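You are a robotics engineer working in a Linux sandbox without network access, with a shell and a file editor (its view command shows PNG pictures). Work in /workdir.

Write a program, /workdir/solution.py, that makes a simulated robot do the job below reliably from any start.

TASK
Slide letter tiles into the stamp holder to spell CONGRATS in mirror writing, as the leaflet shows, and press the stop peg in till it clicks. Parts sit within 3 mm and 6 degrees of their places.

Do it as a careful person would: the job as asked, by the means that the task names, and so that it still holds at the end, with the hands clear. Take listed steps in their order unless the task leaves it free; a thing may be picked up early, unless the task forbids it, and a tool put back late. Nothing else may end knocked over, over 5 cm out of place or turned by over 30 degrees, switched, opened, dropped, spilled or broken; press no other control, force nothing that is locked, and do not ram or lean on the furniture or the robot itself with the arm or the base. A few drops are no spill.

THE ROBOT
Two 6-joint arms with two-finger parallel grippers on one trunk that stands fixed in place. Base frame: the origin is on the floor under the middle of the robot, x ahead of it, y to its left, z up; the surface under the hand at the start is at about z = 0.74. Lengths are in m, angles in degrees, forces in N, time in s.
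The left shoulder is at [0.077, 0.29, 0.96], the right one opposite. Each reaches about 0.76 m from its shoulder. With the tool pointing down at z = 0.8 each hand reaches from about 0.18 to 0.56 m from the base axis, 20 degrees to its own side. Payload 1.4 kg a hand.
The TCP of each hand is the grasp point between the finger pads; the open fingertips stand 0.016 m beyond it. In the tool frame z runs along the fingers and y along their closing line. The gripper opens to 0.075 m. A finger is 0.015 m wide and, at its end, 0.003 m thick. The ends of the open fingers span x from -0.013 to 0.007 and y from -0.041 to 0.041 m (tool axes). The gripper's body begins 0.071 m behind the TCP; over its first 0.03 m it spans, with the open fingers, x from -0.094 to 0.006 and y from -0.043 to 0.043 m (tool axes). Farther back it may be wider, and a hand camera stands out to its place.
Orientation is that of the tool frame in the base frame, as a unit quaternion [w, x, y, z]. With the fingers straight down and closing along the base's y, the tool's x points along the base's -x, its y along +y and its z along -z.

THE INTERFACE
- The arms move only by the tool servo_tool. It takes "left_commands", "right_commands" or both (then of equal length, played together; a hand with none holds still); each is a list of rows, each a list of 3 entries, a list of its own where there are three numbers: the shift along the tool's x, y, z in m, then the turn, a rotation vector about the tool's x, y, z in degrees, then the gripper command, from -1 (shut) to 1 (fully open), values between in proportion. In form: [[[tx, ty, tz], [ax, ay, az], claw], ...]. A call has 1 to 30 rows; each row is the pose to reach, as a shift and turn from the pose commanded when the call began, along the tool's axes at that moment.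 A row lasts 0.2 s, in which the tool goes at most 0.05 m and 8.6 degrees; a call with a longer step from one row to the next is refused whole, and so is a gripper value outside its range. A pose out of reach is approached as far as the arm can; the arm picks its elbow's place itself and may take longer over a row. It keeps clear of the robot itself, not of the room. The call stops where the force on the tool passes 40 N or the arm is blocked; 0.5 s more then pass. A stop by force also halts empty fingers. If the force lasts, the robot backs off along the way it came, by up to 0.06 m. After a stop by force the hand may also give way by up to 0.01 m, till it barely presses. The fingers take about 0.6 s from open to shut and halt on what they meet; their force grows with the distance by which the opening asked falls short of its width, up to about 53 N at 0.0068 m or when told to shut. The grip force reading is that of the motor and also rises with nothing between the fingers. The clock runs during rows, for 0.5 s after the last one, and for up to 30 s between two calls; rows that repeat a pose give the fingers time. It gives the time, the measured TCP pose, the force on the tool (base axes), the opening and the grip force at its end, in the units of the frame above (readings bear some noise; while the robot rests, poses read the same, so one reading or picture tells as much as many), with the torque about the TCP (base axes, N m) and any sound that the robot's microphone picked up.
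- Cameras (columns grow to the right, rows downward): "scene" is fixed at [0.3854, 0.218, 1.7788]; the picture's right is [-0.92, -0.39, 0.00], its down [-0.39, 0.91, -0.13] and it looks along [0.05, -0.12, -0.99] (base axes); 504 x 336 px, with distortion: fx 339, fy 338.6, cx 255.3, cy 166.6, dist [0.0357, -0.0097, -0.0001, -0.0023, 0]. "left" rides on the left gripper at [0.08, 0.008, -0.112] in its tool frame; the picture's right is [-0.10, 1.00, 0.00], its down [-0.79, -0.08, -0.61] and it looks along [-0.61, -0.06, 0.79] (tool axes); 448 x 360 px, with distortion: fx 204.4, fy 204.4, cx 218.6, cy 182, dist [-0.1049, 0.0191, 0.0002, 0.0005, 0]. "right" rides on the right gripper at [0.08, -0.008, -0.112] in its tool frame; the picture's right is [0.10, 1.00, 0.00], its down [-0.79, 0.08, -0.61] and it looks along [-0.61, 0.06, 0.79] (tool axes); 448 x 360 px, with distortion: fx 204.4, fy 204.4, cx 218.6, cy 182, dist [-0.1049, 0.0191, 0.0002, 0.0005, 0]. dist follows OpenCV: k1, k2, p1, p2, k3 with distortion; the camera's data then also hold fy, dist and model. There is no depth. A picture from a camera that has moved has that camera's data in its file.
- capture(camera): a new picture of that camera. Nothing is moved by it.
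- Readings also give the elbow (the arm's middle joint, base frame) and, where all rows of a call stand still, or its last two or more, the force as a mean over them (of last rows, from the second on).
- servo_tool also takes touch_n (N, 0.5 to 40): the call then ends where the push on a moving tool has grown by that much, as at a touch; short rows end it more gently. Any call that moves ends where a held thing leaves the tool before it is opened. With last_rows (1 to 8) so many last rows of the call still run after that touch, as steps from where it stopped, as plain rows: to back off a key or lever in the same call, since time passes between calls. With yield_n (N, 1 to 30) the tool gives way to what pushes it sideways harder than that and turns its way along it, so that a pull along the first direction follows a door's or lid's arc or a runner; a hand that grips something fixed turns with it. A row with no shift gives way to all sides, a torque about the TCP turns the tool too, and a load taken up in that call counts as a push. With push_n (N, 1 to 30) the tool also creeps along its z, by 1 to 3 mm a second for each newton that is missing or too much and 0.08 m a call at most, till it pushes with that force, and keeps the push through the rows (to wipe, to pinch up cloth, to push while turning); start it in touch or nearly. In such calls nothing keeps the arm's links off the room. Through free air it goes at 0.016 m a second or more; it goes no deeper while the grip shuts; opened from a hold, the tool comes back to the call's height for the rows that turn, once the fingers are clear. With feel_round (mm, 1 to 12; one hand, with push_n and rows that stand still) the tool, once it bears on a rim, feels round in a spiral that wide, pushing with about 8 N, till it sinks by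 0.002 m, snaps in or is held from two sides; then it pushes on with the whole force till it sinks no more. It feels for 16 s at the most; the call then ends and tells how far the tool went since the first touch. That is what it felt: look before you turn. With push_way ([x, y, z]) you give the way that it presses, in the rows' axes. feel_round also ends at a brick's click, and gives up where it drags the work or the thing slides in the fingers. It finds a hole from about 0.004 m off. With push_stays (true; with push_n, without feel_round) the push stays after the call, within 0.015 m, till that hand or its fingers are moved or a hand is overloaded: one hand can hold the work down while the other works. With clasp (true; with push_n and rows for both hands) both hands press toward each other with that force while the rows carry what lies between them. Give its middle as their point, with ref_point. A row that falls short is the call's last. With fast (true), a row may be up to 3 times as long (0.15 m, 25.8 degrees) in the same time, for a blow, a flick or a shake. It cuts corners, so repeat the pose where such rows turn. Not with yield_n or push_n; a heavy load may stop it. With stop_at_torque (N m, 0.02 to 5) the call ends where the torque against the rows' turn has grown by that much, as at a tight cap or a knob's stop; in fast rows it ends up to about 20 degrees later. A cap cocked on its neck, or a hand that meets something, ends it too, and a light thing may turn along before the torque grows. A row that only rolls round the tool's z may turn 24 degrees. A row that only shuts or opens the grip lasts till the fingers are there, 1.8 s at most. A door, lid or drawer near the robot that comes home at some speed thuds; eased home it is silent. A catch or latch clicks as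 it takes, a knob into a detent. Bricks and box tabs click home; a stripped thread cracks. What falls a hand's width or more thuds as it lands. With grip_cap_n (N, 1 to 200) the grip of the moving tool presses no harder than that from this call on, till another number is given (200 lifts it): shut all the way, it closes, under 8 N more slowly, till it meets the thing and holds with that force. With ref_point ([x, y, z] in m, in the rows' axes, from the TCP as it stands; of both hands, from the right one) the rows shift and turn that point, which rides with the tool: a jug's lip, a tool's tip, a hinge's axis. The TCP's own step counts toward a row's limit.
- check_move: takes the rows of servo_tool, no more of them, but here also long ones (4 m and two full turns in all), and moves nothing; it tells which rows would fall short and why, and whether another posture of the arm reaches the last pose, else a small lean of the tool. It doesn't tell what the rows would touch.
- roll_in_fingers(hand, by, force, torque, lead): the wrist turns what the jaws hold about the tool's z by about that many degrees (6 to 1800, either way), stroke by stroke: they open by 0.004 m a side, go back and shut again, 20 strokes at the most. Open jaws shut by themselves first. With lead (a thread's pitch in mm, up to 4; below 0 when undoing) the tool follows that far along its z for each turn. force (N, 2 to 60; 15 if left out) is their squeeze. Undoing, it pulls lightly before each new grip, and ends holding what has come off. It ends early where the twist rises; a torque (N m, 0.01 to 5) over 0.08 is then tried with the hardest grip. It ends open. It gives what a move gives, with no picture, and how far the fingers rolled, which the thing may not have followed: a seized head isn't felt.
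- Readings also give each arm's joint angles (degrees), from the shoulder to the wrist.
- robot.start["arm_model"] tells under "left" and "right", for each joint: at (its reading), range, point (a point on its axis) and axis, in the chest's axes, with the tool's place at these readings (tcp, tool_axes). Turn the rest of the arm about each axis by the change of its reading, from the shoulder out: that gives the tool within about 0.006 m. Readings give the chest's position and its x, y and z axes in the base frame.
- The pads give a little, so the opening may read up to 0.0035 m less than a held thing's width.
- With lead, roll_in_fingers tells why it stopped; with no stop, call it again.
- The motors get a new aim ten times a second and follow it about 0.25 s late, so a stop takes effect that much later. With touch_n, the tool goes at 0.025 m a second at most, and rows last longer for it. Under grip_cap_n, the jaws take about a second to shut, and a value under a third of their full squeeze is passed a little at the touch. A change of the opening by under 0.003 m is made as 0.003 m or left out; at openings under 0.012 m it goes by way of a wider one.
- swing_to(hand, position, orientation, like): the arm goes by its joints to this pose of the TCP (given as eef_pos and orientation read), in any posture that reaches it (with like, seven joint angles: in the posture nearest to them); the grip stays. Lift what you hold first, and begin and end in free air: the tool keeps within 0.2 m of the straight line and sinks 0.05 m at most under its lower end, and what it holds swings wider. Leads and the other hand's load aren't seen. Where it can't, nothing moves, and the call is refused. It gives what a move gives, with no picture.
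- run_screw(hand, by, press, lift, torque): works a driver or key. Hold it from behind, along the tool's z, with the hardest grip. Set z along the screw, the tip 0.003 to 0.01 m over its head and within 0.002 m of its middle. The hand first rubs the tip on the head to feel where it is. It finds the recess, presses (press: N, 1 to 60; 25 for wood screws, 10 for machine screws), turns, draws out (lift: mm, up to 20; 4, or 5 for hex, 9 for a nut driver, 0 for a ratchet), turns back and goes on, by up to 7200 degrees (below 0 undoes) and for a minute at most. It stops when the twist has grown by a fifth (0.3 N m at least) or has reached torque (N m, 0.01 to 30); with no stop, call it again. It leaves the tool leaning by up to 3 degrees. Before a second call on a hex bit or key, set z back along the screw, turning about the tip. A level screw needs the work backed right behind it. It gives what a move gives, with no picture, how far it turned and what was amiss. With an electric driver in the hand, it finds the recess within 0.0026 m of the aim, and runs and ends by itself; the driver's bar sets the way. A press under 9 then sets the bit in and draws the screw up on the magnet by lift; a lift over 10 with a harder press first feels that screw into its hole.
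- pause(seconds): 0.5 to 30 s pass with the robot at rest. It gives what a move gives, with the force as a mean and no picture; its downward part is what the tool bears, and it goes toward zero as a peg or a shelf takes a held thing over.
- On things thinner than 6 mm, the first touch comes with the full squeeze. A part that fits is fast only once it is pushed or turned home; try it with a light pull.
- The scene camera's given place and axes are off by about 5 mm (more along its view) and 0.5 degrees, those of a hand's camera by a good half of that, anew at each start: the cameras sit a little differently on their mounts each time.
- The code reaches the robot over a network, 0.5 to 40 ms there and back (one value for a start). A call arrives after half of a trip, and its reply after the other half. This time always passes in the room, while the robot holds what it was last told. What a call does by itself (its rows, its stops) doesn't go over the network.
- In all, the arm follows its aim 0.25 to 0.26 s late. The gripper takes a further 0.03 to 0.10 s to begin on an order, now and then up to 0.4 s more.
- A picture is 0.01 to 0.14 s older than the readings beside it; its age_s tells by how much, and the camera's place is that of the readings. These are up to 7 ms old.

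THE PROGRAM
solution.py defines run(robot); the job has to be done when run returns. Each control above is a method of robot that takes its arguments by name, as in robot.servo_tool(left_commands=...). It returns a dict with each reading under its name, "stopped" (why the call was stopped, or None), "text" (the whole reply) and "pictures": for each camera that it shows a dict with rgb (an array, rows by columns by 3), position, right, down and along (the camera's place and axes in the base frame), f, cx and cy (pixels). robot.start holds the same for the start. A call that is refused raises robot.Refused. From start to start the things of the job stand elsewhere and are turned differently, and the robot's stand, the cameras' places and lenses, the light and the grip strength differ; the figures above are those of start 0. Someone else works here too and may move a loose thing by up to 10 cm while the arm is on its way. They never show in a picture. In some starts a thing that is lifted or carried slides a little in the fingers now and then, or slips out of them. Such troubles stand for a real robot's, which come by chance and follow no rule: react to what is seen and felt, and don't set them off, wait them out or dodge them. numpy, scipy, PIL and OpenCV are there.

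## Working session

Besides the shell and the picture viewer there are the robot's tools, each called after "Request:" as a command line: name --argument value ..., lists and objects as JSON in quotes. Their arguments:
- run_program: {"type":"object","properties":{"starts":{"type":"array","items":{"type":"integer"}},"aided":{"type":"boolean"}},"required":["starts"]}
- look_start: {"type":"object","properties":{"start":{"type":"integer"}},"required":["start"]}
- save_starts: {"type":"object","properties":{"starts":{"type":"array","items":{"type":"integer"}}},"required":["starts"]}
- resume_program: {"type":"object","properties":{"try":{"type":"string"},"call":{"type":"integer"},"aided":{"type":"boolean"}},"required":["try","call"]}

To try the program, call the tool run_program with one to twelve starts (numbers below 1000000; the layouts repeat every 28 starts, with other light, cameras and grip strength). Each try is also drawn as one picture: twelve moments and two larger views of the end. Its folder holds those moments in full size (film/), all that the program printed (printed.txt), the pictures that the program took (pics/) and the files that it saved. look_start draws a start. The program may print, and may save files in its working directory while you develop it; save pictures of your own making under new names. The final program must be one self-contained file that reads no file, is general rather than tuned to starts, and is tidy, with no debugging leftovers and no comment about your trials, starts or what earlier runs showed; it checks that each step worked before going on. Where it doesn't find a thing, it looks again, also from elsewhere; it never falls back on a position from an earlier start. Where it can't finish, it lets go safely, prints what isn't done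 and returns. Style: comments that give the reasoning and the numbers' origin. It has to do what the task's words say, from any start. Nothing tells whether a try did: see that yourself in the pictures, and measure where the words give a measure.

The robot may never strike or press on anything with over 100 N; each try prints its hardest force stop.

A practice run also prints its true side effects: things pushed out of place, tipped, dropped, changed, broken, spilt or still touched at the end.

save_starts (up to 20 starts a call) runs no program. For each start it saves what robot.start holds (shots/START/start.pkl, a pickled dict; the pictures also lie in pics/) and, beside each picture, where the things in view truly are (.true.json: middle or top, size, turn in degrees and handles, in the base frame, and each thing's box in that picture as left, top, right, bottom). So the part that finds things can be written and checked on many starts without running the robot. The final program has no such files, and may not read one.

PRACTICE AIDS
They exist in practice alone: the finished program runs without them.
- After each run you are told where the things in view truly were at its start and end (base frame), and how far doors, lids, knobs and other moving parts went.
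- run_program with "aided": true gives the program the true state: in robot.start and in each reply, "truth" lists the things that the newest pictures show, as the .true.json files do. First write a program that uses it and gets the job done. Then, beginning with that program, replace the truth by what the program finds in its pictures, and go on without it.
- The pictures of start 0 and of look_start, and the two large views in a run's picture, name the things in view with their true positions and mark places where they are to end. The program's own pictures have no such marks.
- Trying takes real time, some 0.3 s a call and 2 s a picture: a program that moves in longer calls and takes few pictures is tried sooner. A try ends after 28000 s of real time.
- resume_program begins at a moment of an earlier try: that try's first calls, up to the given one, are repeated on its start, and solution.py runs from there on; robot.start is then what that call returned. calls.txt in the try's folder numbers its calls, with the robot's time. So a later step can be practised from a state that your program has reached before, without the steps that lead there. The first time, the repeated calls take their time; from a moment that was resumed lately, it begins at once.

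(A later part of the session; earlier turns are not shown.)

```bash
cd /workdir && cat dev/parts/a_geom.py dev/parts/b_shapes.py
```

```text
"""Set CONGRATS in mirror writing in the stamp holder and lock it with the stop peg.

The arms are soft and read their pose wrongly by degrees, while a tile fits the holder
with under 2 mm to spare. So one Kalman filter (World) learns the arms' errors and the
things' places together from the hand cameras, and every step is aimed, and afterwards
checked, by a picture.

Lengths are in mm and angles in degrees. The room frame is the base frame, but with
z counted from the table top.
"""
import contextlib
import itertools

import cv2
import numpy as np
from scipy import ndimage
from scipy.spatial import ConvexHull
from scipy.spatial.transform import Rotation

# ---------------------------------------------------------------------------- poses

X, Y, Z = np.eye(3)
TABLE = 740 * Z


def frame(position=(0, 0, 0), rotation=(0, 0, 0)):
    """4 x 4 poses from positions and rotation vectors; leading axes broadcast."""
    p, r = np.broadcast_arrays(np.asarray(position, float), np.asarray(rotation, float))
    pose = np.zeros(p.shape[:-1] + (4, 4))
    turned = Rotation.from_rotvec(np.radians(r.reshape(-1, 3))).as_matrix()
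    pose[..., :3, :3] = turned.reshape(p.shape + (3,))
    pose[..., :3, 3] = p
    pose[..., 3, 3] = 1
    return pose


def turn(axis, angle):
    return frame(rotation=np.multiply.outer(angle, axis))


def twist(pose):
    """The position and rotation vector of poses, as six numbers."""
    r = Rotation.from_matrix(pose[..., :3, :3].reshape(-1, 3, 3)).as_rotvec(degrees=True)
    return np.concatenate([pose[..., :3, 3], r.reshape(pose.shape[:-2] + (3,))], -1)


def apply(pose, points):
    """The points (n x 3) as each of the poses places them."""
    return points @ np.swapaxes(pose[..., :3, :3], -1, -2) + pose[..., None, :3, 3]


def heading(pose):
    return np.degrees(np.arctan2(pose[..., 1, 0], pose[..., 0, 0]))


def norm(v):
    return np.linalg.norm(v, axis=-1)


def unit(v):
    return v / np.maximum(norm(v), 1e-9)[..., None]


inv = np.linalg.inv


def hanging(position, yaw, tilt=0, lean=0):
    """Tool poses with the fingers down and the camera looking towards yaw.

    tilt swings the fingertips towards yaw, about their closing line; lean sideways.
    """
    return frame(position) @ turn(Z, yaw) @ turn(-Y, tilt) @ turn(X, lean) @ turn(Y, 180)


# ----------------------------------------------------------------------- kinematics

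# The chain of robot.start["arm_model"], restated with all joints at zero: turntable,
# shoulder, elbow, wrist pitch, wrist yaw, roll. The limits leave room for friction.
SIDE = {"left": 1, "right": -1}
LINKS = np.array([(0, 0, 0), (20, 0, 0), (0, 0, 264), (-60, 0, 245), (0, 0, 74), (0, 0, 0)])
AXES = np.array([Z, Y, Y, Y, X, Z])
TCP = np.array([44, 0, 166.3])
LOW = np.array([-100, -40, 21, -84, -60, -114])
HIGH = np.array([100, 112, 165, 84, 60, 114])
# Rough masses (kg) and mass centres of the links. Only their proportions count: what
# a given load does to a joint is learned on the way.
MASSES = np.array([0, 1.5, 1.0, 0.45, 0.4, 0.7])
CENTRES = np.array([(0, 0, 0), (0, 0, 132), (-30, 0, 122), (0, 0, 52), (0, 0, 0), (5, 0, 60)])


def shoulder(hand):
    return np.array([60, 300 * SIDE[hand], 220.0])


def chain(hand, q):
    """The frames of the six joints and of the tool."""
    frames = [frame(shoulder(hand))]
    for link, axis, angle in zip(LINKS, AXES, np.moveaxis(q, -1, 0)):
        frames.append(frames[-1] @ frame(link, np.multiply.outer(angle, axis)))
    return np.stack(frames[1:] + [frames[-1] @ frame(TCP)], -3)


def forward(hand, q):
    return chain(hand, q)[..., -1, :, :]


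def backward(hand, pose, straightest):
    """Elbow-up joint angles. With the elbow at its straightest, the pose may fall short."""
    wrist = pose[..., :3, 3] - pose[..., :3, :3] @ TCP - shoulder(hand)
    table = np.degrees(np.arctan2(wrist[..., 1], wrist[..., 0]))
    m = turn(-Z, table) @ pose
    pitch = np.arctan2(m[..., 0, 2], m[..., 2, 2]) % (2 * np.pi)
    out = norm(wrist[..., :2]) - LINKS[1, 0] - LINKS[4, 2] * np.sin(pitch)
    up = wrist[..., 2] - LINKS[4, 2] * np.cos(pitch)
    upper, fore = norm(LINKS[2:4])
    crank = np.arctan2(-LINKS[3, 0], LINKS[3, 2])
    bend = np.arccos(np.clip((out**2 + up**2 - upper**2 - fore**2) / (2 * upper * fore), -1, 1))
    bend = np.maximum(bend, np.radians(straightest) - crank)
    lift = np.arctan2(out, up) - np.arctan2(fore * np.sin(bend), upper + fore * np.cos(bend))
    elbow = bend + crank
    yaw, roll = -np.arcsin(np.clip(m[..., 1, 2], -1, 1)), np.arctan2(m[..., 1, 0], m[..., 1, 1])
    return np.stack([table, *np.degrees([lift, elbow, pitch - lift - elbow, yaw, roll])], -1)


def slack(q):
    """How far the joint nearest to its limit is from it."""
    return np.minimum(q - LOW, HIGH - q).min(-1)


def load(q):
    """The torque (N m) that the arm's weight puts on each joint."""
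    frames = chain("left", q)[..., :6, :3, :]
    centres = np.einsum("...jab,jb->...ja", frames[..., :3], CENTRES) + frames[..., 3]
    moment = np.flip(np.cumsum(np.flip(MASSES[:, None] * centres, -2), -2), -2)
    moment -= np.cumsum(MASSES[::-1])[::-1, None] * frames[..., 3]
    return np.einsum("...ja,...jab,jb->...j", np.cross(moment, -9.81e-3 * Z), frames[..., :3], AXES)


def jacobian(hand, q, point):
    """How a frame fixed to the tool moves, in its own axes, per degree of each joint."""
    poses = forward(hand, q + np.vstack([np.zeros(6), 0.01 * np.eye(6)])) @ point
    return twist(inv(poses[0]) @ poses[1:]).T / 0.01


def room(position):
    return 1000 * np.array(position) - TABLE


def read_joints(hand, reply):
    """The joint angles read to 0.1 degrees only, so the finer TCP reading is blended in."""
    j, s = reply[hand + "_joint angles"], -SIDE[hand]
    q = np.array([s * j[0], j[1], j[3], j[4], s * (j[5] - 90), s * j[6]])
    tool = forward(hand, q)
    moves = tool[:3, :3] @ jacobian(hand, q, np.eye(4))[:3]
    miss = room(reply[hand + "_eef_pos"]) - tool[:3, 3]
    return q + moves.T @ np.linalg.solve(moves @ moves.T + 3 * np.eye(3), miss)


# --------------------------------------------------------------------------- shapes
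# All sizes were measured in calibrated close-ups. Each thing's origin is the middle of
# its underside.


def combinations(*ranges):
    return np.array(list(itertools.product(*ranges)), float).T


def box(x0, x1, y0, y1, z0, z1):
    return combinations((x0, x1), (y0, y1), (z0, z1)).T


def level(outline, z):
    return np.array([(x, y, z) for x, y in outline], float)


def prism(outline, z0, z1):
    return np.vstack([level(outline, z0), level(outline, z1)])


def arc(x, y, rx, ry, start=0, end=360):
    angles = np.radians(np.linspace(start, end, round(abs(end - start) / 22.5) + 1))
    return [(x + rx * np.cos(a), y + ry * np.sin(a)) for a in angles]


def bevelled(x, y):
    """A rectangle's closed outline, with 1 mm off its corners."""
    side = [(x, 1 - y), (x, y - 1), (x - 1, y), (1 - x, y)]
    return side + [(-a, -b) for a, b in side] + side[:1]


def wires(outline, z0, z1):
    """All edges of the prism over a closed outline."""
    low, high = level(outline, z0), level(outline, z1)
    return [low, high, *zip(low[1:], high[1:])]


def pieces(lines, length):
    """Cut polylines into pieces of about this length; gives their middles and spans."""
    middles, spans = [], []
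    for a, b in (pair for line in lines for pair in zip(line, line[1:])):
        a, span = np.array(a, float), np.subtract(b, a)
        n = max(1, round(norm(span) / length))
        middles += [a + span * (i + 0.5) / n for i in range(n)]
        spans += [span / n] * n
    return np.array(middles), np.array(spans)


class Solid:
    """A union of convex parts, each given by its corners."""

    def __init__(self, *parts):
        faces = [np.unique(ConvexHull(part).equations.round(5), axis=0) for part in parts]
        self.corners = np.vstack(parts)
        self.faces = np.vstack(faces)
        self.firsts = np.cumsum([0] + [len(f) for f in faces[:-1]])

    def heights(self, points):
        return points @ self.faces[:, :3].T + self.faces[:, 3]

    def distance(self, points):
        """Negative inside; outside never more than the true distance."""
        return np.maximum.reduceat(self.heights(points), self.firsts, -1).min(-1)

    def entry(self, eye, points, swell=0.0):
        """Where the rays from the eye (0) through the points (1) enter; inf if never."""
        a, b = self.heights(eye) - swell, self.heights(points) - swell
        t = a / np.where(a == b, -1e-9, a - b)
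        enter = np.maximum.reduceat(np.where(a > b, t, -np.inf), self.firsts, -1)
        leave = np.minimum.reduceat(np.where(a > b, np.inf, t), self.firsts, -1)
        return np.where((enter < leave) & (leave > 0), enter, np.inf).min(-1)


# A tile is a pink cube on a foot that stands out along y, with a dark letter on top.
HALF, TILE_TOP, FOOT_Y, FOOT_TOP, LETTER_Z = 11, 20.4, 16, 3.4, 21.75
BODY, FOOT = bevelled(HALF, HALF), bevelled(HALF, FOOT_Y)
TILE = Solid(prism(BODY, 0.3, TILE_TOP), prism(FOOT, 0.3, FOOT_TOP))
TILE_EDGES = pieces(wires(BODY, 0.3, TILE_TOP) + wires(FOOT, 0.3, FOOT_TOP), 5)
TILE_RIM = pieces([level(BODY, TILE_TOP)], 5)
# The middle lines of the letters, mirrored as on the tiles, upright along y. E and Y
# are spare tiles: they are known so as not to be taken for others.
STROKE = 2.6
HALF_S = [(-5.4, 5.3), (-3, 7.1), (0, 7.6), (3.2, 7.1), (5.8, 5), (6.2, 2.6), (4.2, 0.5), (0, 0)]
GLYPHS = {
    "S": [HALF_S, [(-x, -y) for x, y in HALF_S]],
    "T": [[(-6.6, 7.4), (6.6, 7.4)], [(0, 7.4), (0, -7.4)]],
    "A": [[(-7, -7.4), (-0.4, 7.4), (0.4, 7.4), (7, -7.4)], [(-5, -3.3), (5, -3.3)]],
    "R": [[(5.3, -7.4), (5.3, 7.5), *arc(-1.5, 3.6, 4.2, 3.9, 90, 270), (5.3, -0.3)],
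          [(-1, -1), (-6, -7.4)]],
    "G": [[*arc(0.3, 0, 6.7, 7.5, 135, -178), (-0.2, -0.3)]],
    "N": [[(-6, 7.4), (-6, -7.4)], [(-5.3, -7.4), (5.3, 7.4)], [(6, 7.4), (6, -7.4)]],
    "O": [arc(0, 0, 6.7, 7.5)],
    "C": [arc(-0.3, 0, 6.7, 7.5, -135, 135)],
    "E": [[(-5, 7.5), (5.3, 7.5), (5.3, -7.5), (-5, -7.5)], [(5.3, 0), (-3.3, 0)]],
    "Y": [[(-6.3, 7.4), (0, -0.5), (6.3, 7.4)], [(0, -0.5), (0, -7.4)]],
}
GLYPH_LINES = {letter: pieces([level(line, LETTER_Z) for line in lines], 3)
               for letter, lines in GLYPHS.items()}
REVERSIBLE = "SNO"  # these look the same upside down
WORD = "CONGRATS"[::-1]  # the leaflet's order: the S goes in first, to the closed end

# The holder is a T slot along x, closed at -x. At +x its lips are cut away, which leaves
# a flared bay for loading, with the peg's hole in its floor.
END, FLANK, FLOOR, WALL_TOP, LIP_TOP = 111, 29, 14, 18.1, 21
STOP, SLOT, LIP_END, THROAT, MOUTH, HOLE = -101.2, 11.7, 73.1, 16.4, 18.5, 87.1
LIP = [(STOP, SLOT), (67.6, SLOT), (LIP_END, 14.5), (LIP_END, FLANK), (-END, FLANK)]
WALL = [(LIP_END, FLANK), (LIP_END, THROAT), (END, MOUTH), (END, FLANK), (LIP_END, FLANK)]
MIRROR = np.array([1, -1, 1])
HALF_PARTS = [prism(LIP, WALL_TOP, LIP_TOP), prism(WALL, 0, WALL_TOP),
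              box(-END, LIP_END, THROAT, FLANK, 0, WALL_TOP)]
HALF_LINES = [level([(STOP, 0), *LIP, (-END, 0)], LIP_TOP), level(LIP[:2], WALL_TOP),
              level(WALL, WALL_TOP), level([*WALL[1:3], (END, 0)], FLOOR),
              level([(-END, 0), (-END, FLANK), (END, FLANK), (END, 0)], 0),
              level([(STOP, 0), (STOP, SLOT)], FLOOR), prism([(END, MOUTH)], FLOOR, WALL_TOP),
              prism([(END, FLANK)], 0, WALL_TOP), prism([(-END, FLANK)], 0, LIP_TOP)]
HOLDER = Solid(box(-END, END, -FLANK, FLANK, 0, FLOOR), box(-END, STOP, -FLANK, FLANK, 0, LIP_TOP),
               *HALF_PARTS, *(part * MIRROR for part in HALF_PARTS))
HOLDER_EDGES = pieces([*HALF_LINES, *(line * MIRROR for line in HALF_LINES),
                       level(arc(HOLE, 0, 5.5, 5.5), FLOOR)], 9)

PLACES = {name: -90 + 21.9 * i for i, name in enumerate(WORD)}  # shoulder to shoulder
ROW = Solid(box(-END, END, -HALF, HALF, FLOOR, FLOOR + TILE_TOP))  # the room for tiles

# The peg is a teal knob on a pin; it stands in a wooden block as high as the holder's floor.
PIN, KNOB, PEG_TOP = 8, 11, 29
PEG = Solid(prism(arc(0, 0, KNOB, KNOB), PIN, PEG_TOP), prism(arc(0, 0, 4, 4), 0, PIN))
PEG_EDGES = pieces(wires(arc(0, 0, KNOB, KNOB), PIN, PEG_TOP), 6)
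BLOCK = Solid(prism(arc(0, 0, 29, 29), 0, FLOOR))  # 40 mm square, turned any way

SOLIDS = {"holder": HOLDER, "peg": PEG, **dict.fromkeys(GLYPHS, TILE)}
EDGES = {"holder": HOLDER_EDGES, "peg": PEG_EDGES, **dict.fromkeys(GLYPHS, TILE_EDGES)}

CORE = combinations((-7, 0, 7), (-7, 0, 7), (10, 16)).T  # well inside a tile, and the knob too

TIP = 16  # the fingertips stand this far beyond the TCP
FULL_WIDTH = 75


def finger(width):
    """A wedge that thickens outwards and away from the camera, in tool axes."""
    y = width / 2
    return np.vstack([box(-4, 6, y, y + 3, TIP, TIP), box(-55, 6, y, y + 28, -60, -60)])


def gripper(width):
    """The fingers at this opening, their slides, the body and its motor."""
    y = width / 2 + 30
    return [finger(width), finger(width) * MIRROR, box(-60, 6, -y, y, -72, -58),
            box(-94, 6, -43, 43, -102, -68), box(-76, -12, -32, 32, -200, -100)]


CAMERA = Rotation.from_rotvec([0, -0.65, 0]).apply(box(-17, 17, -26, 26, -17, 17)) + (88, 0, -122)
```

```bash
cd /workdir && cat dev/parts/c_picture.py; cat dev/wrap.py
```

```text
# ------------------------------------------------------------------------- pictures


def templates():
    """Every letter at every 5 degrees, as a zero-mean unit pattern within the top face."""
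    grid = np.arange(-10, 11.0)
    spots = np.stack(np.meshgrid(grid, grid, [0], indexing="ij"), -1).reshape(-1, 3)
    disc = norm(spots) < 10.5
    turned = apply(turn(-Z, YAWS), spots[disc])[..., None, :2]
    patterns = []
    for lines in GLYPHS.values():
        dots = pieces(lines, 0.7)[0]
        ink = np.clip((STROKE / 2 - norm(turned - dots).min(-1)) / 2 + 0.5, 0, 1)
        patterns.append(unit(ink - ink.mean(-1, keepdims=True)))
    return disc, np.array(patterns)


YAWS = np.arange(0, 360, 5.0)
DISC, TEMPLATES = templates()
STEP = 0.25  # px between the samples across an edge
BEARINGS = np.array(arc(0, 0, 1, 1, 0, 157.5))


class Picture:
    """One picture of a hand camera, and the arm's state as it was taken."""

    def __init__(self, data, hand, q, aim, width):
        self.hand, self.q, self.aim, self.gripper = hand, q, aim, Solid(*gripper(width))
        self.focal = np.array([data["f"], data["fy"]])
        self.centre = np.array([data["cx"], data["cy"]])
        self.lens = np.array(data["dist"], float)
        rgb = np.asarray(data["rgb"], np.float32)
        self.size = np.array(rgb.shape[1::-1])
        # The brightest unsaturated pixels are the grey table; they give the colour cast.
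        bright = rgb.mean(2)
        grey = (bright < 245) & (np.ptp(rgb, axis=2) < 0.3 * bright)
        grey &= bright >= np.percentile(bright[grey], 70) if grey.any() else False
        if grey.any():
            rgb = rgb / np.median(rgb[grey] / bright[grey][:, None], 0)
        self.light = rgb.mean(2)
        self.red, self.blue = rgb[..., 0] - rgb[..., 1], rgb[..., 2] - rgb[..., 1]

    def project(self, points):
        """Pixels of points in the camera's frame. The lens model holds up to r2 = 3.5."""
        xy = points[..., :2] / np.maximum(points[..., 2:], 1)
        r2 = np.minimum((xy * xy).sum(-1, keepdims=True), 3.5)
        k1, k2, p1, p2, k3 = self.lens
        bent = xy * (1 + r2 * (k1 + r2 * (k2 + r2 * k3)))
        bent += 2 * xy.prod(-1, keepdims=True) * (p1, p2) + (r2 + 2 * xy * xy) * (p2, p1)
        return bent * self.focal + self.centre

    def shows(self, points, margin=5):
        pixels = self.project(points)
        return (points[..., 2] > 30) & ((pixels > margin) & (pixels < self.size - margin)).all(-1)

    def meet(self, camera, pixel, z):
        """Where the ray through a pixel meets the height z; None if it points up."""
        flat = ((pixel - self.centre) / self.focal).reshape(1, 1, 2)
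        ray = camera[:3, :3] @ np.append(cv2.undistortPoints(flat, np.eye(3), self.lens), 1)
        return camera[:3, 3] + ray * (z - camera[2, 3]) / ray[2] if ray[2] < -0.1 else None

    def sample(self, image, pixels):
        return ndimage.map_coordinates(image, [pixels[..., 1], pixels[..., 0]], order=1,
                                       mode="nearest")

    def blobs(self, colour):
        """The pixels of each patch of "pink" or "teal" that lies wholly in the picture."""
        red, blue, light = (cv2.GaussianBlur(c, (0, 0), 0.8)
                            for c in (self.red, self.blue, self.light + 8))
        # Tiles are a third redder than green; wood is so too, but lacks their blue.
        mask = (red > 0.15 * light) & (blue > 0) if colour == "pink" else red < -0.3 * light
        mask = ndimage.binary_fill_holes(ndimage.binary_closing(mask))
        count, labels, stats, _ = cv2.connectedComponentsWithStats(mask.astype(np.uint8))
        return [np.argwhere(labels == k)[:, ::-1] for k in range(1, count)
                if 30 < stats[k, 4] < 9000 and (stats[k, :2] > 2).all()
                and (stats[k, :2] + stats[k, 2:4] < self.size - 2).all()]

    def misfit(self, camera, blob, solid, poses):
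        """How badly a blob's widths in eight directions suit the solid at each pose.

        Size counts less than shape, as it goes with the camera's uncertain height.
        """
        seen = np.ptp(blob @ BEARINGS.T, axis=0) + 3  # the colour test trims 3 px off
        due = np.ptp(self.project(apply(inv(camera) @ poses, solid.corners)) @ BEARINGS.T, axis=-2)
        ratio = np.log(seen / np.maximum(due, 1))
        return np.hypot(ratio.std(-1), ratio.mean(-1) / 3)

    def detail(self, camera, point):
        """Pixels per mm on a level surface at a point, the foreshortened way."""
        ray = camera[..., :3, 3] - point
        return self.focal[0] * ray[..., 2] / norm(ray) ** 2

    def read_tile(self, camera, blob):
        """A pink blob's letter, pose and score; None unless it reads beyond doubt."""
        middle = self.meet(camera, blob.mean(0), 9)
        if middle is None or self.detail(camera, middle) < 0.28:
            return None
        middle[2] = 0
        # The outline tells the foot's direction, which an O alone would not.
        misfit = self.misfit(camera, blob, TILE, frame(middle) @ turn(Z, YAWS))
        if misfit.min() > 0.08:
            return None
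        grid = np.arange(-13, 14.0)
        spots = middle + np.stack(np.meshgrid(grid, grid, [LETTER_Z], indexing="ij"), -1)
        top = self.sample(self.light, self.project(apply(inv(camera), spots[:, :, 0])))
        windows = np.lib.stride_tricks.sliding_window_view(-top, (21, 21)).reshape(49, -1)[:, DISC]
        match = TEMPLATES @ unit(windows - windows.mean(1, keepdims=True)).T
        score = match - 2.5 * (misfit - misfit.min())[:, None]
        letter, yaw, shift = np.unravel_index(score.argmax(), score.shape)
        lead = score.max() - np.delete(score, letter, 0).max()
        pose = frame(middle + (shift // 7 - 3, shift % 7 - 3, 0), YAWS[yaw] * Z)
        # Drawings on the leaflet and half-hidden tiles score up to 0.7.
        return (list(GLYPHS)[letter], pose, score.max()) if score.max() > 0.72 and lead > 0.06 else None

    def read_peg(self, camera, blob):
        """The same for a teal blob. The peg is told from its drawings by the wood round it."""
        middle = self.meet(camera, blob.mean(0), FLOOR + KNOB)
        if middle is None or self.detail(camera, middle) < 0.28:
            return None
        pose = frame((*middle[:2], FLOOR - PIN))
        ring = self.project(apply(inv(camera) @ pose, level(arc(0, 0, 16, 16), PIN)))
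        wood = np.mean(self.sample(self.red - self.blue, ring) > 0.25 * self.sample(self.light, ring))
        return ("peg", pose, wood) if wood > 0.4 and self.misfit(camera, blob, PEG, pose) < 0.12 else None

    def tint(self, lens, name, pose, shift):
        """How well the colour suits a tile, or the peg, at a pose shifted by some pixels.

        Tiles measure 0.3, half of that in glare, and the peg -0.5; 1 is given at 0.12 and -0.2.
        """
        points = apply(pose, CORE)
        seen = self.shows(points) & (self.gripper.entry(lens[:3, 3], apply(lens, points)) > 1)
        red, light = (self.sample(c, self.project(points[seen]) + shift) for c in (self.red, self.light))
        share = red.sum() / (np.sum(light + 8) + 1)
        return share / (-0.2 if name == "peg" else 0.12)

    def responses(self, kind, pixels, spans, normals, offsets):
        """How clearly an edge of this kind lies at each offset along each normal; 1 will do.

        Contrast is taken relative to the light there, so that shadows do not matter.
        """
        along = np.linspace(-0.35, 0.35, 5)[:, None] * spans[:, None, None]
        spots = pixels[:, None, None] + offsets[:, None, None] * normals[:, None, None] + along
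        light = self.sample(self.light, spots).mean(2)

        def slope(profile, sigma, order):
            return ndimage.gaussian_filter1d(profile, sigma / STEP, 1, order, mode="nearest") / STEP**order

        ambient = light.mean(1, keepdims=True) + 12
        if kind == "metal":  # shiny: a step either way, or a thin line
            return np.hypot(slope(light, 0.6, 1), 1.3 * slope(light, 0.75, 2)) / ambient / 0.025
        if kind == "ink":
            return slope(light, 1.0, 2) / ambient / 0.04
        if kind == "crease":
            return np.abs(slope(light, 0.7, 1)) / ambient / 0.04
        # A coloured thing's outline. In the hand's shadow, brightness tells more than colour.
        colour = self.sample(self.red, spots).mean(2) * (1 if kind == "pink" else -1)
        fading = np.maximum(-slope(colour, 0.7, 1), 0)
        return np.hypot(fading / 0.03, slope(light, 0.7, 1) / 0.06) / ambient



# ======== development wrapper: logs everything, never steers
import pickle as _pk, copy as _cp, time as _tm, traceback as _tb, sys as _sys
np.set_printoptions(suppress=True, precision=1, linewidth=200)
_LOG = []; _OUT = open('trace.txt', 'w')
def _say(*a): print(*a, file=_OUT, flush=True)
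def _truths(tr):
    T = {}
    for t in tr or ():
        n = t['name']; n = n[7].upper() if 'tile' in n else {'stamp holder': 'holder', 'teal stop peg': 'peg'}.get(n, n)
        if n: T[n] = (np.array(t['centre']) * 1e3 - TABLE, t.get('yaw', 0), t.get('tilt', 0), t.get('foot_top_z', [0])[0] * 1e3 - 740)
    return T
class _Robot:
    def __init__(s, r): s.r = r; s.start = r.start; s.Refused = r.Refused; s.n = 0; s.T = {}; s.T0 = {}; s.data = None
    def __getattr__(s, k):
        def f(**kw):
            s.n += 1; r = getattr(s.r, k)(**kw)
            if k == 'capture': s.T.update(_truths(r.get('truth'))); s.T0 = {**s.T, **s.T0}; s.data = r['pictures'][kw['camera']]
            else:
                extra = [l for l in r['text'].split('\n') if not l.startswith(('time', 'left_', 'right_', 'chest', 'head pan', 'left joints', 'right joints'))]
                if extra: _say('  call', s.n, k, extra)
                _LOG.append(dict(n=s.n, kind=k, reply={a: b for a, b in r.items() if a not in ('pictures', 'truth')}, kw=kw))
            return r
        return f
_snap = Job.snap
def _snap2(s, arm):
    W = s.world; before = _cp.deepcopy(W.__dict__ | {'lines': None, 'tried': None}); before['cov'] = before['cov'].astype(np.float32)
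    out = _snap(s, arm); R = s.robot; f = _sys._getframe(1)
    while f.f_code.co_name in ('confirm', 'felt'): f = f.f_back
    name = f.f_locals.get('name')
    _LOG.append(dict(n=R.n, kind='snap', before=before, data=R.data, hand=arm.hand, q=arm.q, aim=arm.aim, width=arm.width, T=dict(R.T), where=f.f_code.co_name, name=name))
    msg = f'{R.n:4d} {f.f_code.co_name} {arm.hand[0]} {name or ""} w{arm.width:.1f} '
    if name in W.places and 'holder' in W.places and W.carrier(name) in ('room', 'holder', arm.hand):
        P = W.pose(name, s.tool(arm))
        msg += f'share {out.get(name, -1):.2f} h {out.get("holder", -1):.2f} '
        msg += f'inhand {twist(inv(s.tool(arm)) @ P)[:3]} ' if f.f_code.co_name == 'take' else f'est {twist(inv(W.pose("holder")) @ P)} '
        if name in R.T and 'holder' in R.T:
            h, t = R.T['holder'], R.T[name]
            msg += f'true {apply(turn(Z, -h[1]), (t[0] - h[0])[None])[0][:2]} z{t[3]:.0f} yaw{(t[1] - h[1] + 180) % 360 - 180:.0f} tilt{t[2]:.0f}'
    if f.f_code.co_name != 'survey': _say(msg, 'F', np.array(arm.reply[arm.hand + '_contact_force']), 'strain', arm.aim - arm.q)
    return out
Job.snap = _snap2
_sv = Job.survey
def _sv2(s):
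    _say('== survey [] at call', s.robot.n); _sv(s); L = s.world.lines; b = max(L, key=lambda l: l[0])
    _say('   wall', round(b[0], 1), b[1] * 100, b[2], 'second', round(max(l[0] for l in L if l[1] @ b[1] < .9), 1), 'holder', np.sort(s.world.tried)[-3:] * 100, 'missing', set(SOLIDS) - set(s.world.places))
Job.survey = _sv2
def _step(k):
    g = getattr(Job, k)
    def f(s, *a, **kw):
        _say(f'== {k} {[x for x in a if isinstance(x, str)]} at call {s.robot.n}')
        try: return g(s, *a, **kw)
        except Trouble as e: _say('!! trouble', e) if not getattr(e, 'said', 0) else 0; e.said = 1; raise
    setattr(Job, k, f)
for _k in ('take', 'seat', 'slide', 'stand_down', 'drag', 'recover', 'search', 'draw_holder', 'refind_holder'):
    if hasattr(Job, _k): _step(_k)
_run = run
def run(robot):
    t0 = _tm.process_time(); R = _Robot(robot)
    try: _run(R)
    except Exception: _say(_tb.format_exc()); print(_tb.format_exc()[-600:])
    _say('end', {n: (R.T[n][0] - t[0]).round().tolist() for n, t in R.T0.items() if n not in (*WORD, 'peg') and norm(R.T[n][0] - t[0]) > 2})
    _say('cpu', round(_tm.process_time() - t0), 'calls', R.n)
    _pk.dump(dict(log=_LOG, start={k: v for k, v in robot.start.items()}), open('log.pkl', 'wb'))
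```

```bash
cd /workdir && cat dev/parts/d_world.py
```

```text
# ------------------------------------------------------------- what is believed true

# How an arm's true pose differs from its readings: the usual value and the spread
# of each part, from fits to pictures taken over the whole workspace.
ARM_ERRORS = {
    "base": ((0, 0, 0, 0, -0.6, 0), (10, 3, 3, 0.3, 0.4, 0.3)),  # the arm's foot, moved and tipped
    "offset": ((0, 0, 0, 0, 0, 0), (1, 3, 3, 3, 2.5, 3)),  # the joints' zeros
    "sag": ((0, 0.045, 0.04, 0.5, 0.8, 0), (0, 0.04, 0.08, 0.3, 0.4, 0)),  # degrees per N m of weight
    "play": ((0.19, 0.08, 0.06, 0.07, 0.11, 0.08), (0.08,) * 6),  # the link trails its motor
    "mount": ((0, 0, 0, 0, 0, 0), (3, 3, 3, 0.4, 0.4, 0.4)),  # the camera on the hand
    "swell": ((0, -0.4, 0, 0, 0, 0), (0.1, 0.3, 0, 0, 0, 0)),  # px by which pink and teal spread
    "rest": ((0, 0, 0, 0, 0, 0), (0.08, 0.1, 0.12, 0.15, 0.15, 0.15)),  # holds only nearby
}
# A joint stops this far short of its command (measured on slow steps).
FRICTION = np.array([0.3, 1.4, 1.1, 0.75, 0.75, 0.9])
SEEN = 0.58  # of a thing's edges must be found; where it truly is, 0.7 or more are


def flat(shift, angle):
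    """The spread of a thing that lies flat on something."""
    return np.array([shift, shift, 0, 0, 0, angle], float)


class World:
    """An iterated Kalman filter over both arms' errors and all things' poses.

    A thing's pose is its last stated place, in its carrier's frame (the room, the holder
    or a hand), times a small correction that is part of the state.
    """

    def __init__(self, start):
        keys = [*itertools.product(SIDE, ARM_ERRORS), *SOLIDS]
        self.slot = {key: slice(6 * i, 6 * i + 6) for i, key in enumerate(keys)}
        self.x = np.zeros(6 * len(keys))
        self.cov = np.zeros((len(self.x),) * 2)
        self.mounts, self.last_view, self.places = {}, {}, {}
        for hand in SIDE:
            for part, (usual, spread) in ARM_ERRORS.items():
                self.x[self.slot[hand, part]] = usual
                self.loosen((hand, part), spread)
            data = start["pictures"][hand]
            axes = Rotation.from_matrix(np.transpose([data["right"], data["down"], data["along"]]))
            camera = frame(room(data["position"]), axes.as_rotvec(degrees=True))
            self.mounts[hand] = inv(forward(hand, read_joints(hand, start))) @ camera

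    def loosen(self, key, spread):
        self.cov[self.slot[key], self.slot[key]] += np.diag(np.square(spread))

    def put(self, name, pose, spread, carrier="room"):
        """State a thing's place anew and forget what was known of it."""
        self.places[name] = carrier, pose
        self.x[self.slot[name]] = self.cov[self.slot[name]] = self.cov[:, self.slot[name]] = 0
        self.loosen(name, spread)

    def shake(self, name, shift, angle):
        """Allow that a thing has slid and turned: on what it lies on, or between the jaws."""
        normal = np.abs(np.round(self.local(name)[1, :3])) if self.carrier(name) in SIDE else Z
        self.loosen(name, [*(shift * (1 - normal)), *(angle * normal)])

    def loaded(self):
        return [name for name in self.places if self.carrier(name) == "holder"]

    def held(self, hand):
        return next((name for name in self.places if self.carrier(name) == hand), None)

    def carrier(self, name):
        return self.places[name][0] if name in self.places else None

    def moved(self, key, x=None):
        x = (self.x if x is None else x)[..., self.slot[key]]
        return frame(x[..., :3], x[..., 3:])

    def local(self, name, x=None):
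        """A thing's pose in its carrier's frame."""
        return self.places[name][1] @ self.moved(name, x)

    def pose(self, name, tool=None, x=None):
        """A thing's pose in the room; for a held thing, give the tool's."""
        carrier, pose = self.carrier(name), self.local(name, x)
        if carrier == "holder":
            return self.pose("holder", x=x) @ pose
        return pose if carrier == "room" else tool @ pose

    def bias(self, hand, q, trail, x):
        """True minus read joint angles; trail (-1 to 1) is the side the play lies on."""
        offset, sag, play, rest = (x[..., self.slot[hand, part]]
                                   for part in ("offset", "sag", "play", "rest"))
        return offset + sag * load(q) + play * trail + rest

    def base(self, hand, x=None):
        return frame(shoulder(hand)) @ self.moved((hand, "base"), x) @ frame(-shoulder(hand))

    def tool(self, hand, q, aim=None, x=None):
        """The tool's true pose when the joints read q and are commanded to aim."""
        trail = 0 if aim is None else np.clip((q - aim) / FRICTION, -1, 1)
        true = q + self.bias(hand, q, trail, self.x if x is None else x)
        return self.base(hand, x) @ forward(hand, true)

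    def joints(self, hand, tool):
        """What the joints read when the tool truly has this pose."""
        offset = self.x[self.slot[hand, "offset"]]
        true = backward(hand, inv(self.base(hand)) @ tool, LOW[2] + max(offset[2], -4))
        return true - self.bias(hand, true - offset, 0, self.x)

    def lens(self, hand, x=None):
        """The camera's pose in the tool's frame."""
        return self.mounts[hand] @ self.moved((hand, "mount"), x)

    def camera(self, picture):
        return self.tool(picture.hand, picture.q, picture.aim) @ self.lens(picture.hand)

    def in_camera(self, picture, x):
        """The poses of all things in the camera's frame, for one state or many."""
        tool = self.tool(picture.hand, picture.q, picture.aim, x)
        back = inv(tool @ self.lens(picture.hand, x))
        return {name: back @ self.pose(name, tool, x) for name in self.places
                if self.carrier(name) in ("room", "holder", picture.hand)}

    def linearise(self, picture, points):
        """For each thing's points: their pixels, and how these change with the state."""
        free = np.flatnonzero(self.cov.diagonal())
        poses = self.in_camera(picture, np.vstack([self.x, self.x + 1e-3 * np.eye(len(self.x))[free]]))
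        result = {}
        for name, some in points.items():
            pixels = picture.project(apply(poses[name], some))
            slopes = np.zeros(pixels.shape[1:] + self.x.shape)
            slopes[..., free] = np.moveaxis(pixels[1:] - pixels[0], 0, -1) / 1e-3
            result[name] = pixels[0], slopes
        return result

    def fit(self, picture, prior, marks, noise):
        """Move the state to suit the marks; gives the new covariance.

        A thing's marks are points of it, directions in the picture, the pixels found for
        them, which count only along those directions, and which swell each is subject to.
        Neighbouring marks err alike, so those of one thing weigh no more than ten together.
        """
        gain, swell = np.eye(len(prior)), self.slot[picture.hand, "swell"]
        if not marks:
            self.x = prior.copy()
        for _ in range(3 if marks else 0):
            rows, misses, weights = [], [], []
            linear = self.linearise(picture, {name: m[0] for name, m in marks.items()})
            for name, (pixels, slopes) in linear.items():
                _, normals, found, swells = marks[name]
                rows.append(np.einsum("na,nak->nk", normals, slopes))
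                rows[-1][:, swell] = swells
                misses.append(((found - pixels) * normals).sum(1) - swells @ self.x[swell])
                weights.append(np.full(len(found), min(1, 10 / len(found)) / noise**2))
            rows, misses, weights = map(np.concatenate, (rows, misses, weights))
            wanted, trust = misses + rows @ (self.x - prior), np.ones(len(misses))
            for _ in range(4):  # stray marks lose their weight
                weighted = rows.T * (weights * trust)
                gain = inv(np.eye(len(prior)) + self.cov @ weighted @ rows)
                step = gain @ self.cov @ (weighted @ wanted)
                trust = 1 / (1 + ((wanted - rows @ step) / (1.5 * noise)) ** 2)
            self.x = prior + step
        cov = gain @ self.cov
        return (cov + cov.T) / 2

    def recognise(self, picture):
        """Read loose tiles and the peg. One that isn't where it was believed is put anew."""
        camera, marks = self.camera(picture), {}
        readings = [picture.read_tile(camera, blob) for blob in picture.blobs("pink")]
        readings += [picture.read_peg(camera, blob) for blob in picture.blobs("teal")]
        # What shows in the slot or in the hand is no loose thing, whatever it reads as.
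        screens = [(ROW if name == "holder" else SOLIDS[name], inv(camera @ pose))
                   for name, pose in self.in_camera(picture, self.x).items()
                   if name in ("holder", self.held(picture.hand))]
        for name, pose, _ in sorted(filter(None, readings), key=lambda r: -r[2]):
            ray = np.array([camera[:3, 3], pose[:3, 3] + 9 * Z])
            if (name in marks or self.carrier(name) not in (None, "room")
                    or any(solid.entry(*apply(back, ray)) < 1 for solid, back in screens)):
                continue
            points = level([(10, 0), (0, 10), (-10, 0), (0, -10)], LETTER_Z)
            agrees = name in self.places
            if agrees:
                period = 1e-3 if name == "peg" else 180 if name in REVERSIBLE else 360
                angle = heading(inv(pose) @ self.pose(name))
                pose = pose @ turn(Z, period * round(angle / period))
                agrees = abs(angle - period * round(angle / period)) < 20
            found = picture.project(apply(inv(camera) @ pose, points))
            if agrees:
                pixels, slopes = self.linearise(picture, {name: points})[name]
                miss, slope = (found - pixels).mean(0), slopes.mean(0)
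                agrees = miss @ np.linalg.solve(slope @ self.cov @ slope.T + np.eye(2), miss) < 20
            if not agrees:
                self.put(name, pose, flat(60, 0 if name == "peg" else 20))
            marks[name] = (np.repeat(points, 2, 0), np.tile(np.eye(2), (4, 1)),
                           np.repeat(found, 2, 0), np.zeros((8, 6)))
        return marks

    def outline(self, picture, name, poses):
        """A thing's edges that should show: middles, spans and outward sign, by kind."""
        solid, eye = SOLIDS[name], inv(poses[name])[:3, 3]

        def entry(other, points, swell):
            back = inv(poses[other]) @ poses[name]
            return SOLIDS[other].entry(apply(back, eye[None])[0], apply(back, points), swell)

        kinds = {{"holder": "metal", "peg": "teal"}.get(name, "pink"): EDGES[name]}
        if name in GLYPHS:
            # Seen close and from low down, the raised letter's flanks mislead; the top's rim doesn't.
            low = norm(eye) < 170 and eye[2] - TILE_TOP < 0.65 * norm(eye - TILE_TOP * Z)
            kinds.update({"crease": TILE_RIM} if low else {"ink": GLYPH_LINES[name]})
        to_tool = self.lens(picture.hand) @ poses[name]
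        others = [other for other in poses if other != name]
        for kind, (points, spans) in kinds.items():
            across = unit(np.cross(spans, points - eye))
            keep, sign = picture.shows(apply(poses[name], points)), np.ones(len(points))
            outer, inner = (np.isfinite(solid.entry(eye, points + s * across)) for s in (0.2, -0.2))
            if kind in ("pink", "teal"):  # colour shows only the silhouette
                keep &= outer != inner
                sign[outer] = -1
            else:
                keep &= (solid.entry(eye, points, -0.1) > 0.999) & (outer & inner | (kind != "crease"))
            points, spans, sign, across = points[keep], spans[keep], sign[keep], across[keep]
            held = self.carrier(name) == picture.hand
            keep = picture.gripper.entry(apply(to_tool, eye[None])[0], apply(to_tool, points),
                                         -0.5 if held else 3) > 1
            for other in others if keep.any() else ():
                keep &= entry(other, points, 1 if name == "holder" else -0.7) > 1
                if kind == "pink" and other in GLYPHS:  # no edge between pink and pink
                    keep &= np.isinf(entry(other, points + 2 * sign[:, None] * across, 0))
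            if keep.any():
                yield kind, points[keep], spans[keep] * sign[keep, None]

    def trace(self, picture, name, poses, reach):
        """Find a thing's edges: its marks, and how many were looked for.

        First the whole outline is shifted, by up to reach px, to where it suits best.
        """
        offsets = np.arange(-reach - 4, reach + 4.1, STEP)
        found = []
        for kind, points, spans in self.outline(picture, name, poses):
            pixels, a, b = (picture.project(apply(poses[name], points + s * spans)) for s in (0, -0.5, 0.5))
            normals = unit(b - a)[:, ::-1] * (1, -1)
            strength = picture.responses(kind, pixels, b - a, normals, offsets)
            swells = np.tile([kind == "pink", kind == "teal", 0, 0, 0, 0], (len(points), 1))
            found.append([v[norm(spans) * norm(b - a) > 3] for v in (points, pixels, normals, strength, swells)])
        if sum(len(some[0]) for some in found) < 8:
            return None, 0
        points, pixels, normals, strength, swells = map(np.concatenate, zip(*found))
        n = np.arange(len(points))
        shifts = np.mgrid[-reach:reach + 0.1:0.5, -reach:reach + 0.1:0.5].reshape(2, -1).T
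        shifts = shifts[norm(shifts) <= reach]
        votes = np.tanh(strength / 3)[n, np.round((shifts @ normals.T - offsets[0]) / STEP).astype(int)]
        votes = votes @ (1 / ((normals @ normals.T) ** 4).sum(1))  # each direction counts alike
        shift = shifts[np.argmax(votes * (1 - 0.15 * (norm(shifts) / (reach + 1)) ** 2))]
        away = offsets - (normals @ shift)[:, None]
        k = np.where(np.abs(away) < 1.8, strength, -np.inf).argmax(1)
        before, peak, after = strength[n, k - 1], strength[n, k], strength[n, k + 1]
        good = (peak > 1) & (peak >= before) & (peak >= after)
        if name != "holder":  # edges are found in any clutter, so the colour must suit as well
            good &= picture.tint(self.lens(picture.hand), name, poses[name], shift) > 1
        offset = offsets[k] + STEP / 2 * (after - before) / np.maximum(2 * peak - before - after, 1e-6)
        return [v[good] for v in (points, normals, pixels + normals * offset[:, None], swells)], len(points)

    def update(self, picture):
        """Learn from a picture. Gives, for each thing in view, the share of its edges found."""
        hand = picture.hand
        # What is left of an arm's error fades over some 20 degrees of travel or 2 of strain.
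        now = np.append(picture.q, 10 * (picture.aim - picture.q) * (np.abs(picture.aim - picture.q) > 2 * FRICTION))
        kept = 0.9 * np.exp(-norm(now - self.last_view.get(hand, now)) / 20)
        self.last_view[hand], rest = now, self.slot[hand, "rest"]
        self.x[rest] *= kept
        self.cov[rest] *= kept
        self.cov[:, rest] *= kept
        self.loosen((hand, "rest"), np.sqrt(1 - kept**2) * np.array(ARM_ERRORS["rest"][1]))

        self.loosen((hand, "swell"), (0.05, 0.15, 0, 0, 0, 0))
        if self.held(hand):  # things creep in the jaws, by a degree or two on a journey
            self.shake(self.held(hand), 0.3, 1.5)

        read = self.recognise(picture)
        prior = self.x.copy()
        cov = self.fit(picture, prior, read, 1.5)
        poses = self.in_camera(picture, self.x)
        near = [name for name, pose in poses.items() if picture.shows(apply(pose, SOLIDS[name].corners)).any()
                and norm(pose[:3, 3]) < 450]
        reach = {}
        for name, (_, slopes) in self.linearise(picture, {name: np.zeros((1, 3)) for name in near}).items():
            reach[name] = min(2 + round(2.5 * np.sqrt(np.trace(slopes[0] @ cov @ slopes[0].T))), 12)
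        shares = {}
        for first in (True, False, False):
            marks = {}
            for name in near:
                some, sought = self.trace(picture, name, poses, reach[name] if first else 0)
                if sought:
                    shares[name] = len(some[0]) / sought
                    if shares[name] > 0.5:
                        marks[name] = some
            if marks:
                cov = self.fit(picture, prior, marks, 0.5)
                poses = self.in_camera(picture, self.x)
        self.cov = cov
        return shares

    def try_out(self, name, poses, spread, carrier, pictures):
        """Put a thing at that pose where most of its edges are found; gives their share."""
        shares = []
        for pose in poses:
            self.put(name, pose, spread, carrier)
            traces = [self.trace(p, name, self.in_camera(p, self.x), 3) for p in pictures
                      if p.detail(self.camera(p), self.pose(name)[:3, 3]) > 0.25]
            found = sum(len(marks[0]) for marks, _ in traces if marks)
            shares.append(found / sum(sought + 5 for _, sought in traces) if found else 0)
        self.put(name, poses[np.argmax(shares)], spread, carrier)
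        self.tried = shares
        return max(shares)

    def find_in_slot(self, picture, name):
        """Look for a tile along the slot; it stays unknown unless it is found."""
        poses = frame(np.outer(np.arange(PLACES[name], END, 3), X) + FLOOR * Z)
        if self.try_out(name, poses, (2, 0.5, 0, 0, 0, 2), "holder", [picture]) < SEEN:
            del self.places[name]

    def ground_views(self, pictures, spots, detail):
        """For each picture: which of a grid of spots it shows, and the log brightness's slope."""
        for picture in pictures:
            camera, lens = self.camera(picture), self.lens(picture.hand)
            points = apply(inv(camera), spots)
            seen = picture.shows(points) & (picture.detail(camera, spots) > detail)
            seen[seen] = picture.gripper.entry(lens[:3, 3], apply(lens, points[seen]), 5) > 1
            dx, dy = np.gradient(np.log(picture.sample(picture.light, picture.project(points)) + 12))
            yield seen, dx + 1j * dy

    def find_wall(self, pictures, inside):
        """The line beyond these points where the table darkens most: its normal and distance."""
        cell, fall, cover = 6, 0, 1
        spots = np.moveaxis(np.mgrid[0:1000:cell, -700:700:cell, 0:1][..., 0], 0, -1) + 0.0
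        for seen, slope in self.ground_views(pictures, spots, 0.08):
            fall, cover = fall - seen * slope / (np.abs(slope) + 0.5), cover + seen
        lines = []
        for out in turn(Z, np.arange(-120, 121))[:, :3, 0]:
            first = (inside @ out[:2]).max()
            steps = np.floor((spots @ out - first) / cell).astype(int)
            near = (steps >= 0) & (steps < 50)
            sums = np.bincount(steps[near], (fall / cover * (out @ (1, -1j, 0))).real[near], 50)
            sums = ndimage.gaussian_filter1d(sums, 1.5)
            lines.append((sums.max(), out, first + cell * (sums.argmax() + 0.5)))
        self.lines = lines
        return max(lines, key=lambda line: line[0])[1:]

    def find_holder(self, pictures):
        """Put the holder where its edges suit the pictures best; gives the share found."""
        cell, half, edges, cover = 2, 60, 0, 2
        spots = np.moveaxis(np.mgrid[0:900:cell, -600:600:cell, 20:21][..., 0], 0, -1) + 0.0
        for seen, slope in self.ground_views(pictures, spots, 0.25):
            # Squaring makes an edge the same whichever side is the brighter.
            edges, cover = edges + seen * slope**2 / (np.abs(slope)**2 + 0.03**2), cover + seen
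        # What lies at another height smears out, and is taken off with the wider blur.
        edges = ndimage.gaussian_filter(edges / cover, 0.8) - ndimage.gaussian_filter(edges / cover, 4)
        edges = edges.astype(np.complex64)[..., None].view(np.float32)
        points, spans = pieces([line * m for line in HALF_LINES[:3:2] for m in (1, MIRROR)], cell)
        best, yaws = np.full(np.subtract(edges.shape[:2], 2 * half), -np.inf), 0
        for yaw in range(0, 360, 2):
            pattern = np.zeros((2 * half + 1, 2 * half + 1, 1), np.complex64)
            i, j = np.round(apply(turn(Z, yaw), points)[:, :2] / cell + half).astype(int).T
            # The few cross edges count thrice: they tell it from the table's long ones.
            across = unit(spans)[:, :2] @ (1j, -1)
            pattern[i, j, 0] = across**2 * np.exp(2j * np.radians(yaw)) * (1 + 2 * across.real**2)
            score = cv2.matchTemplate(edges, pattern.view(np.float32), cv2.TM_CCORR)
            best, yaws = np.maximum(best, score), np.where(score > best, yaw, yaws)
        poses = []
        for _ in range(5):
            i, j = np.unravel_index(best.argmax(), best.shape)
            best[max(i - 5, 0):i + 6, max(j - 5, 0):j + 6] = -np.inf
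            poses += [frame(spots[i + half, j + half] * (1, 1, 0), (yaws[i, j] + flip) * Z)
                      for flip in (0, 180)]
        return self.try_out("holder", poses, flat(4, 2), "room", pictures)
```

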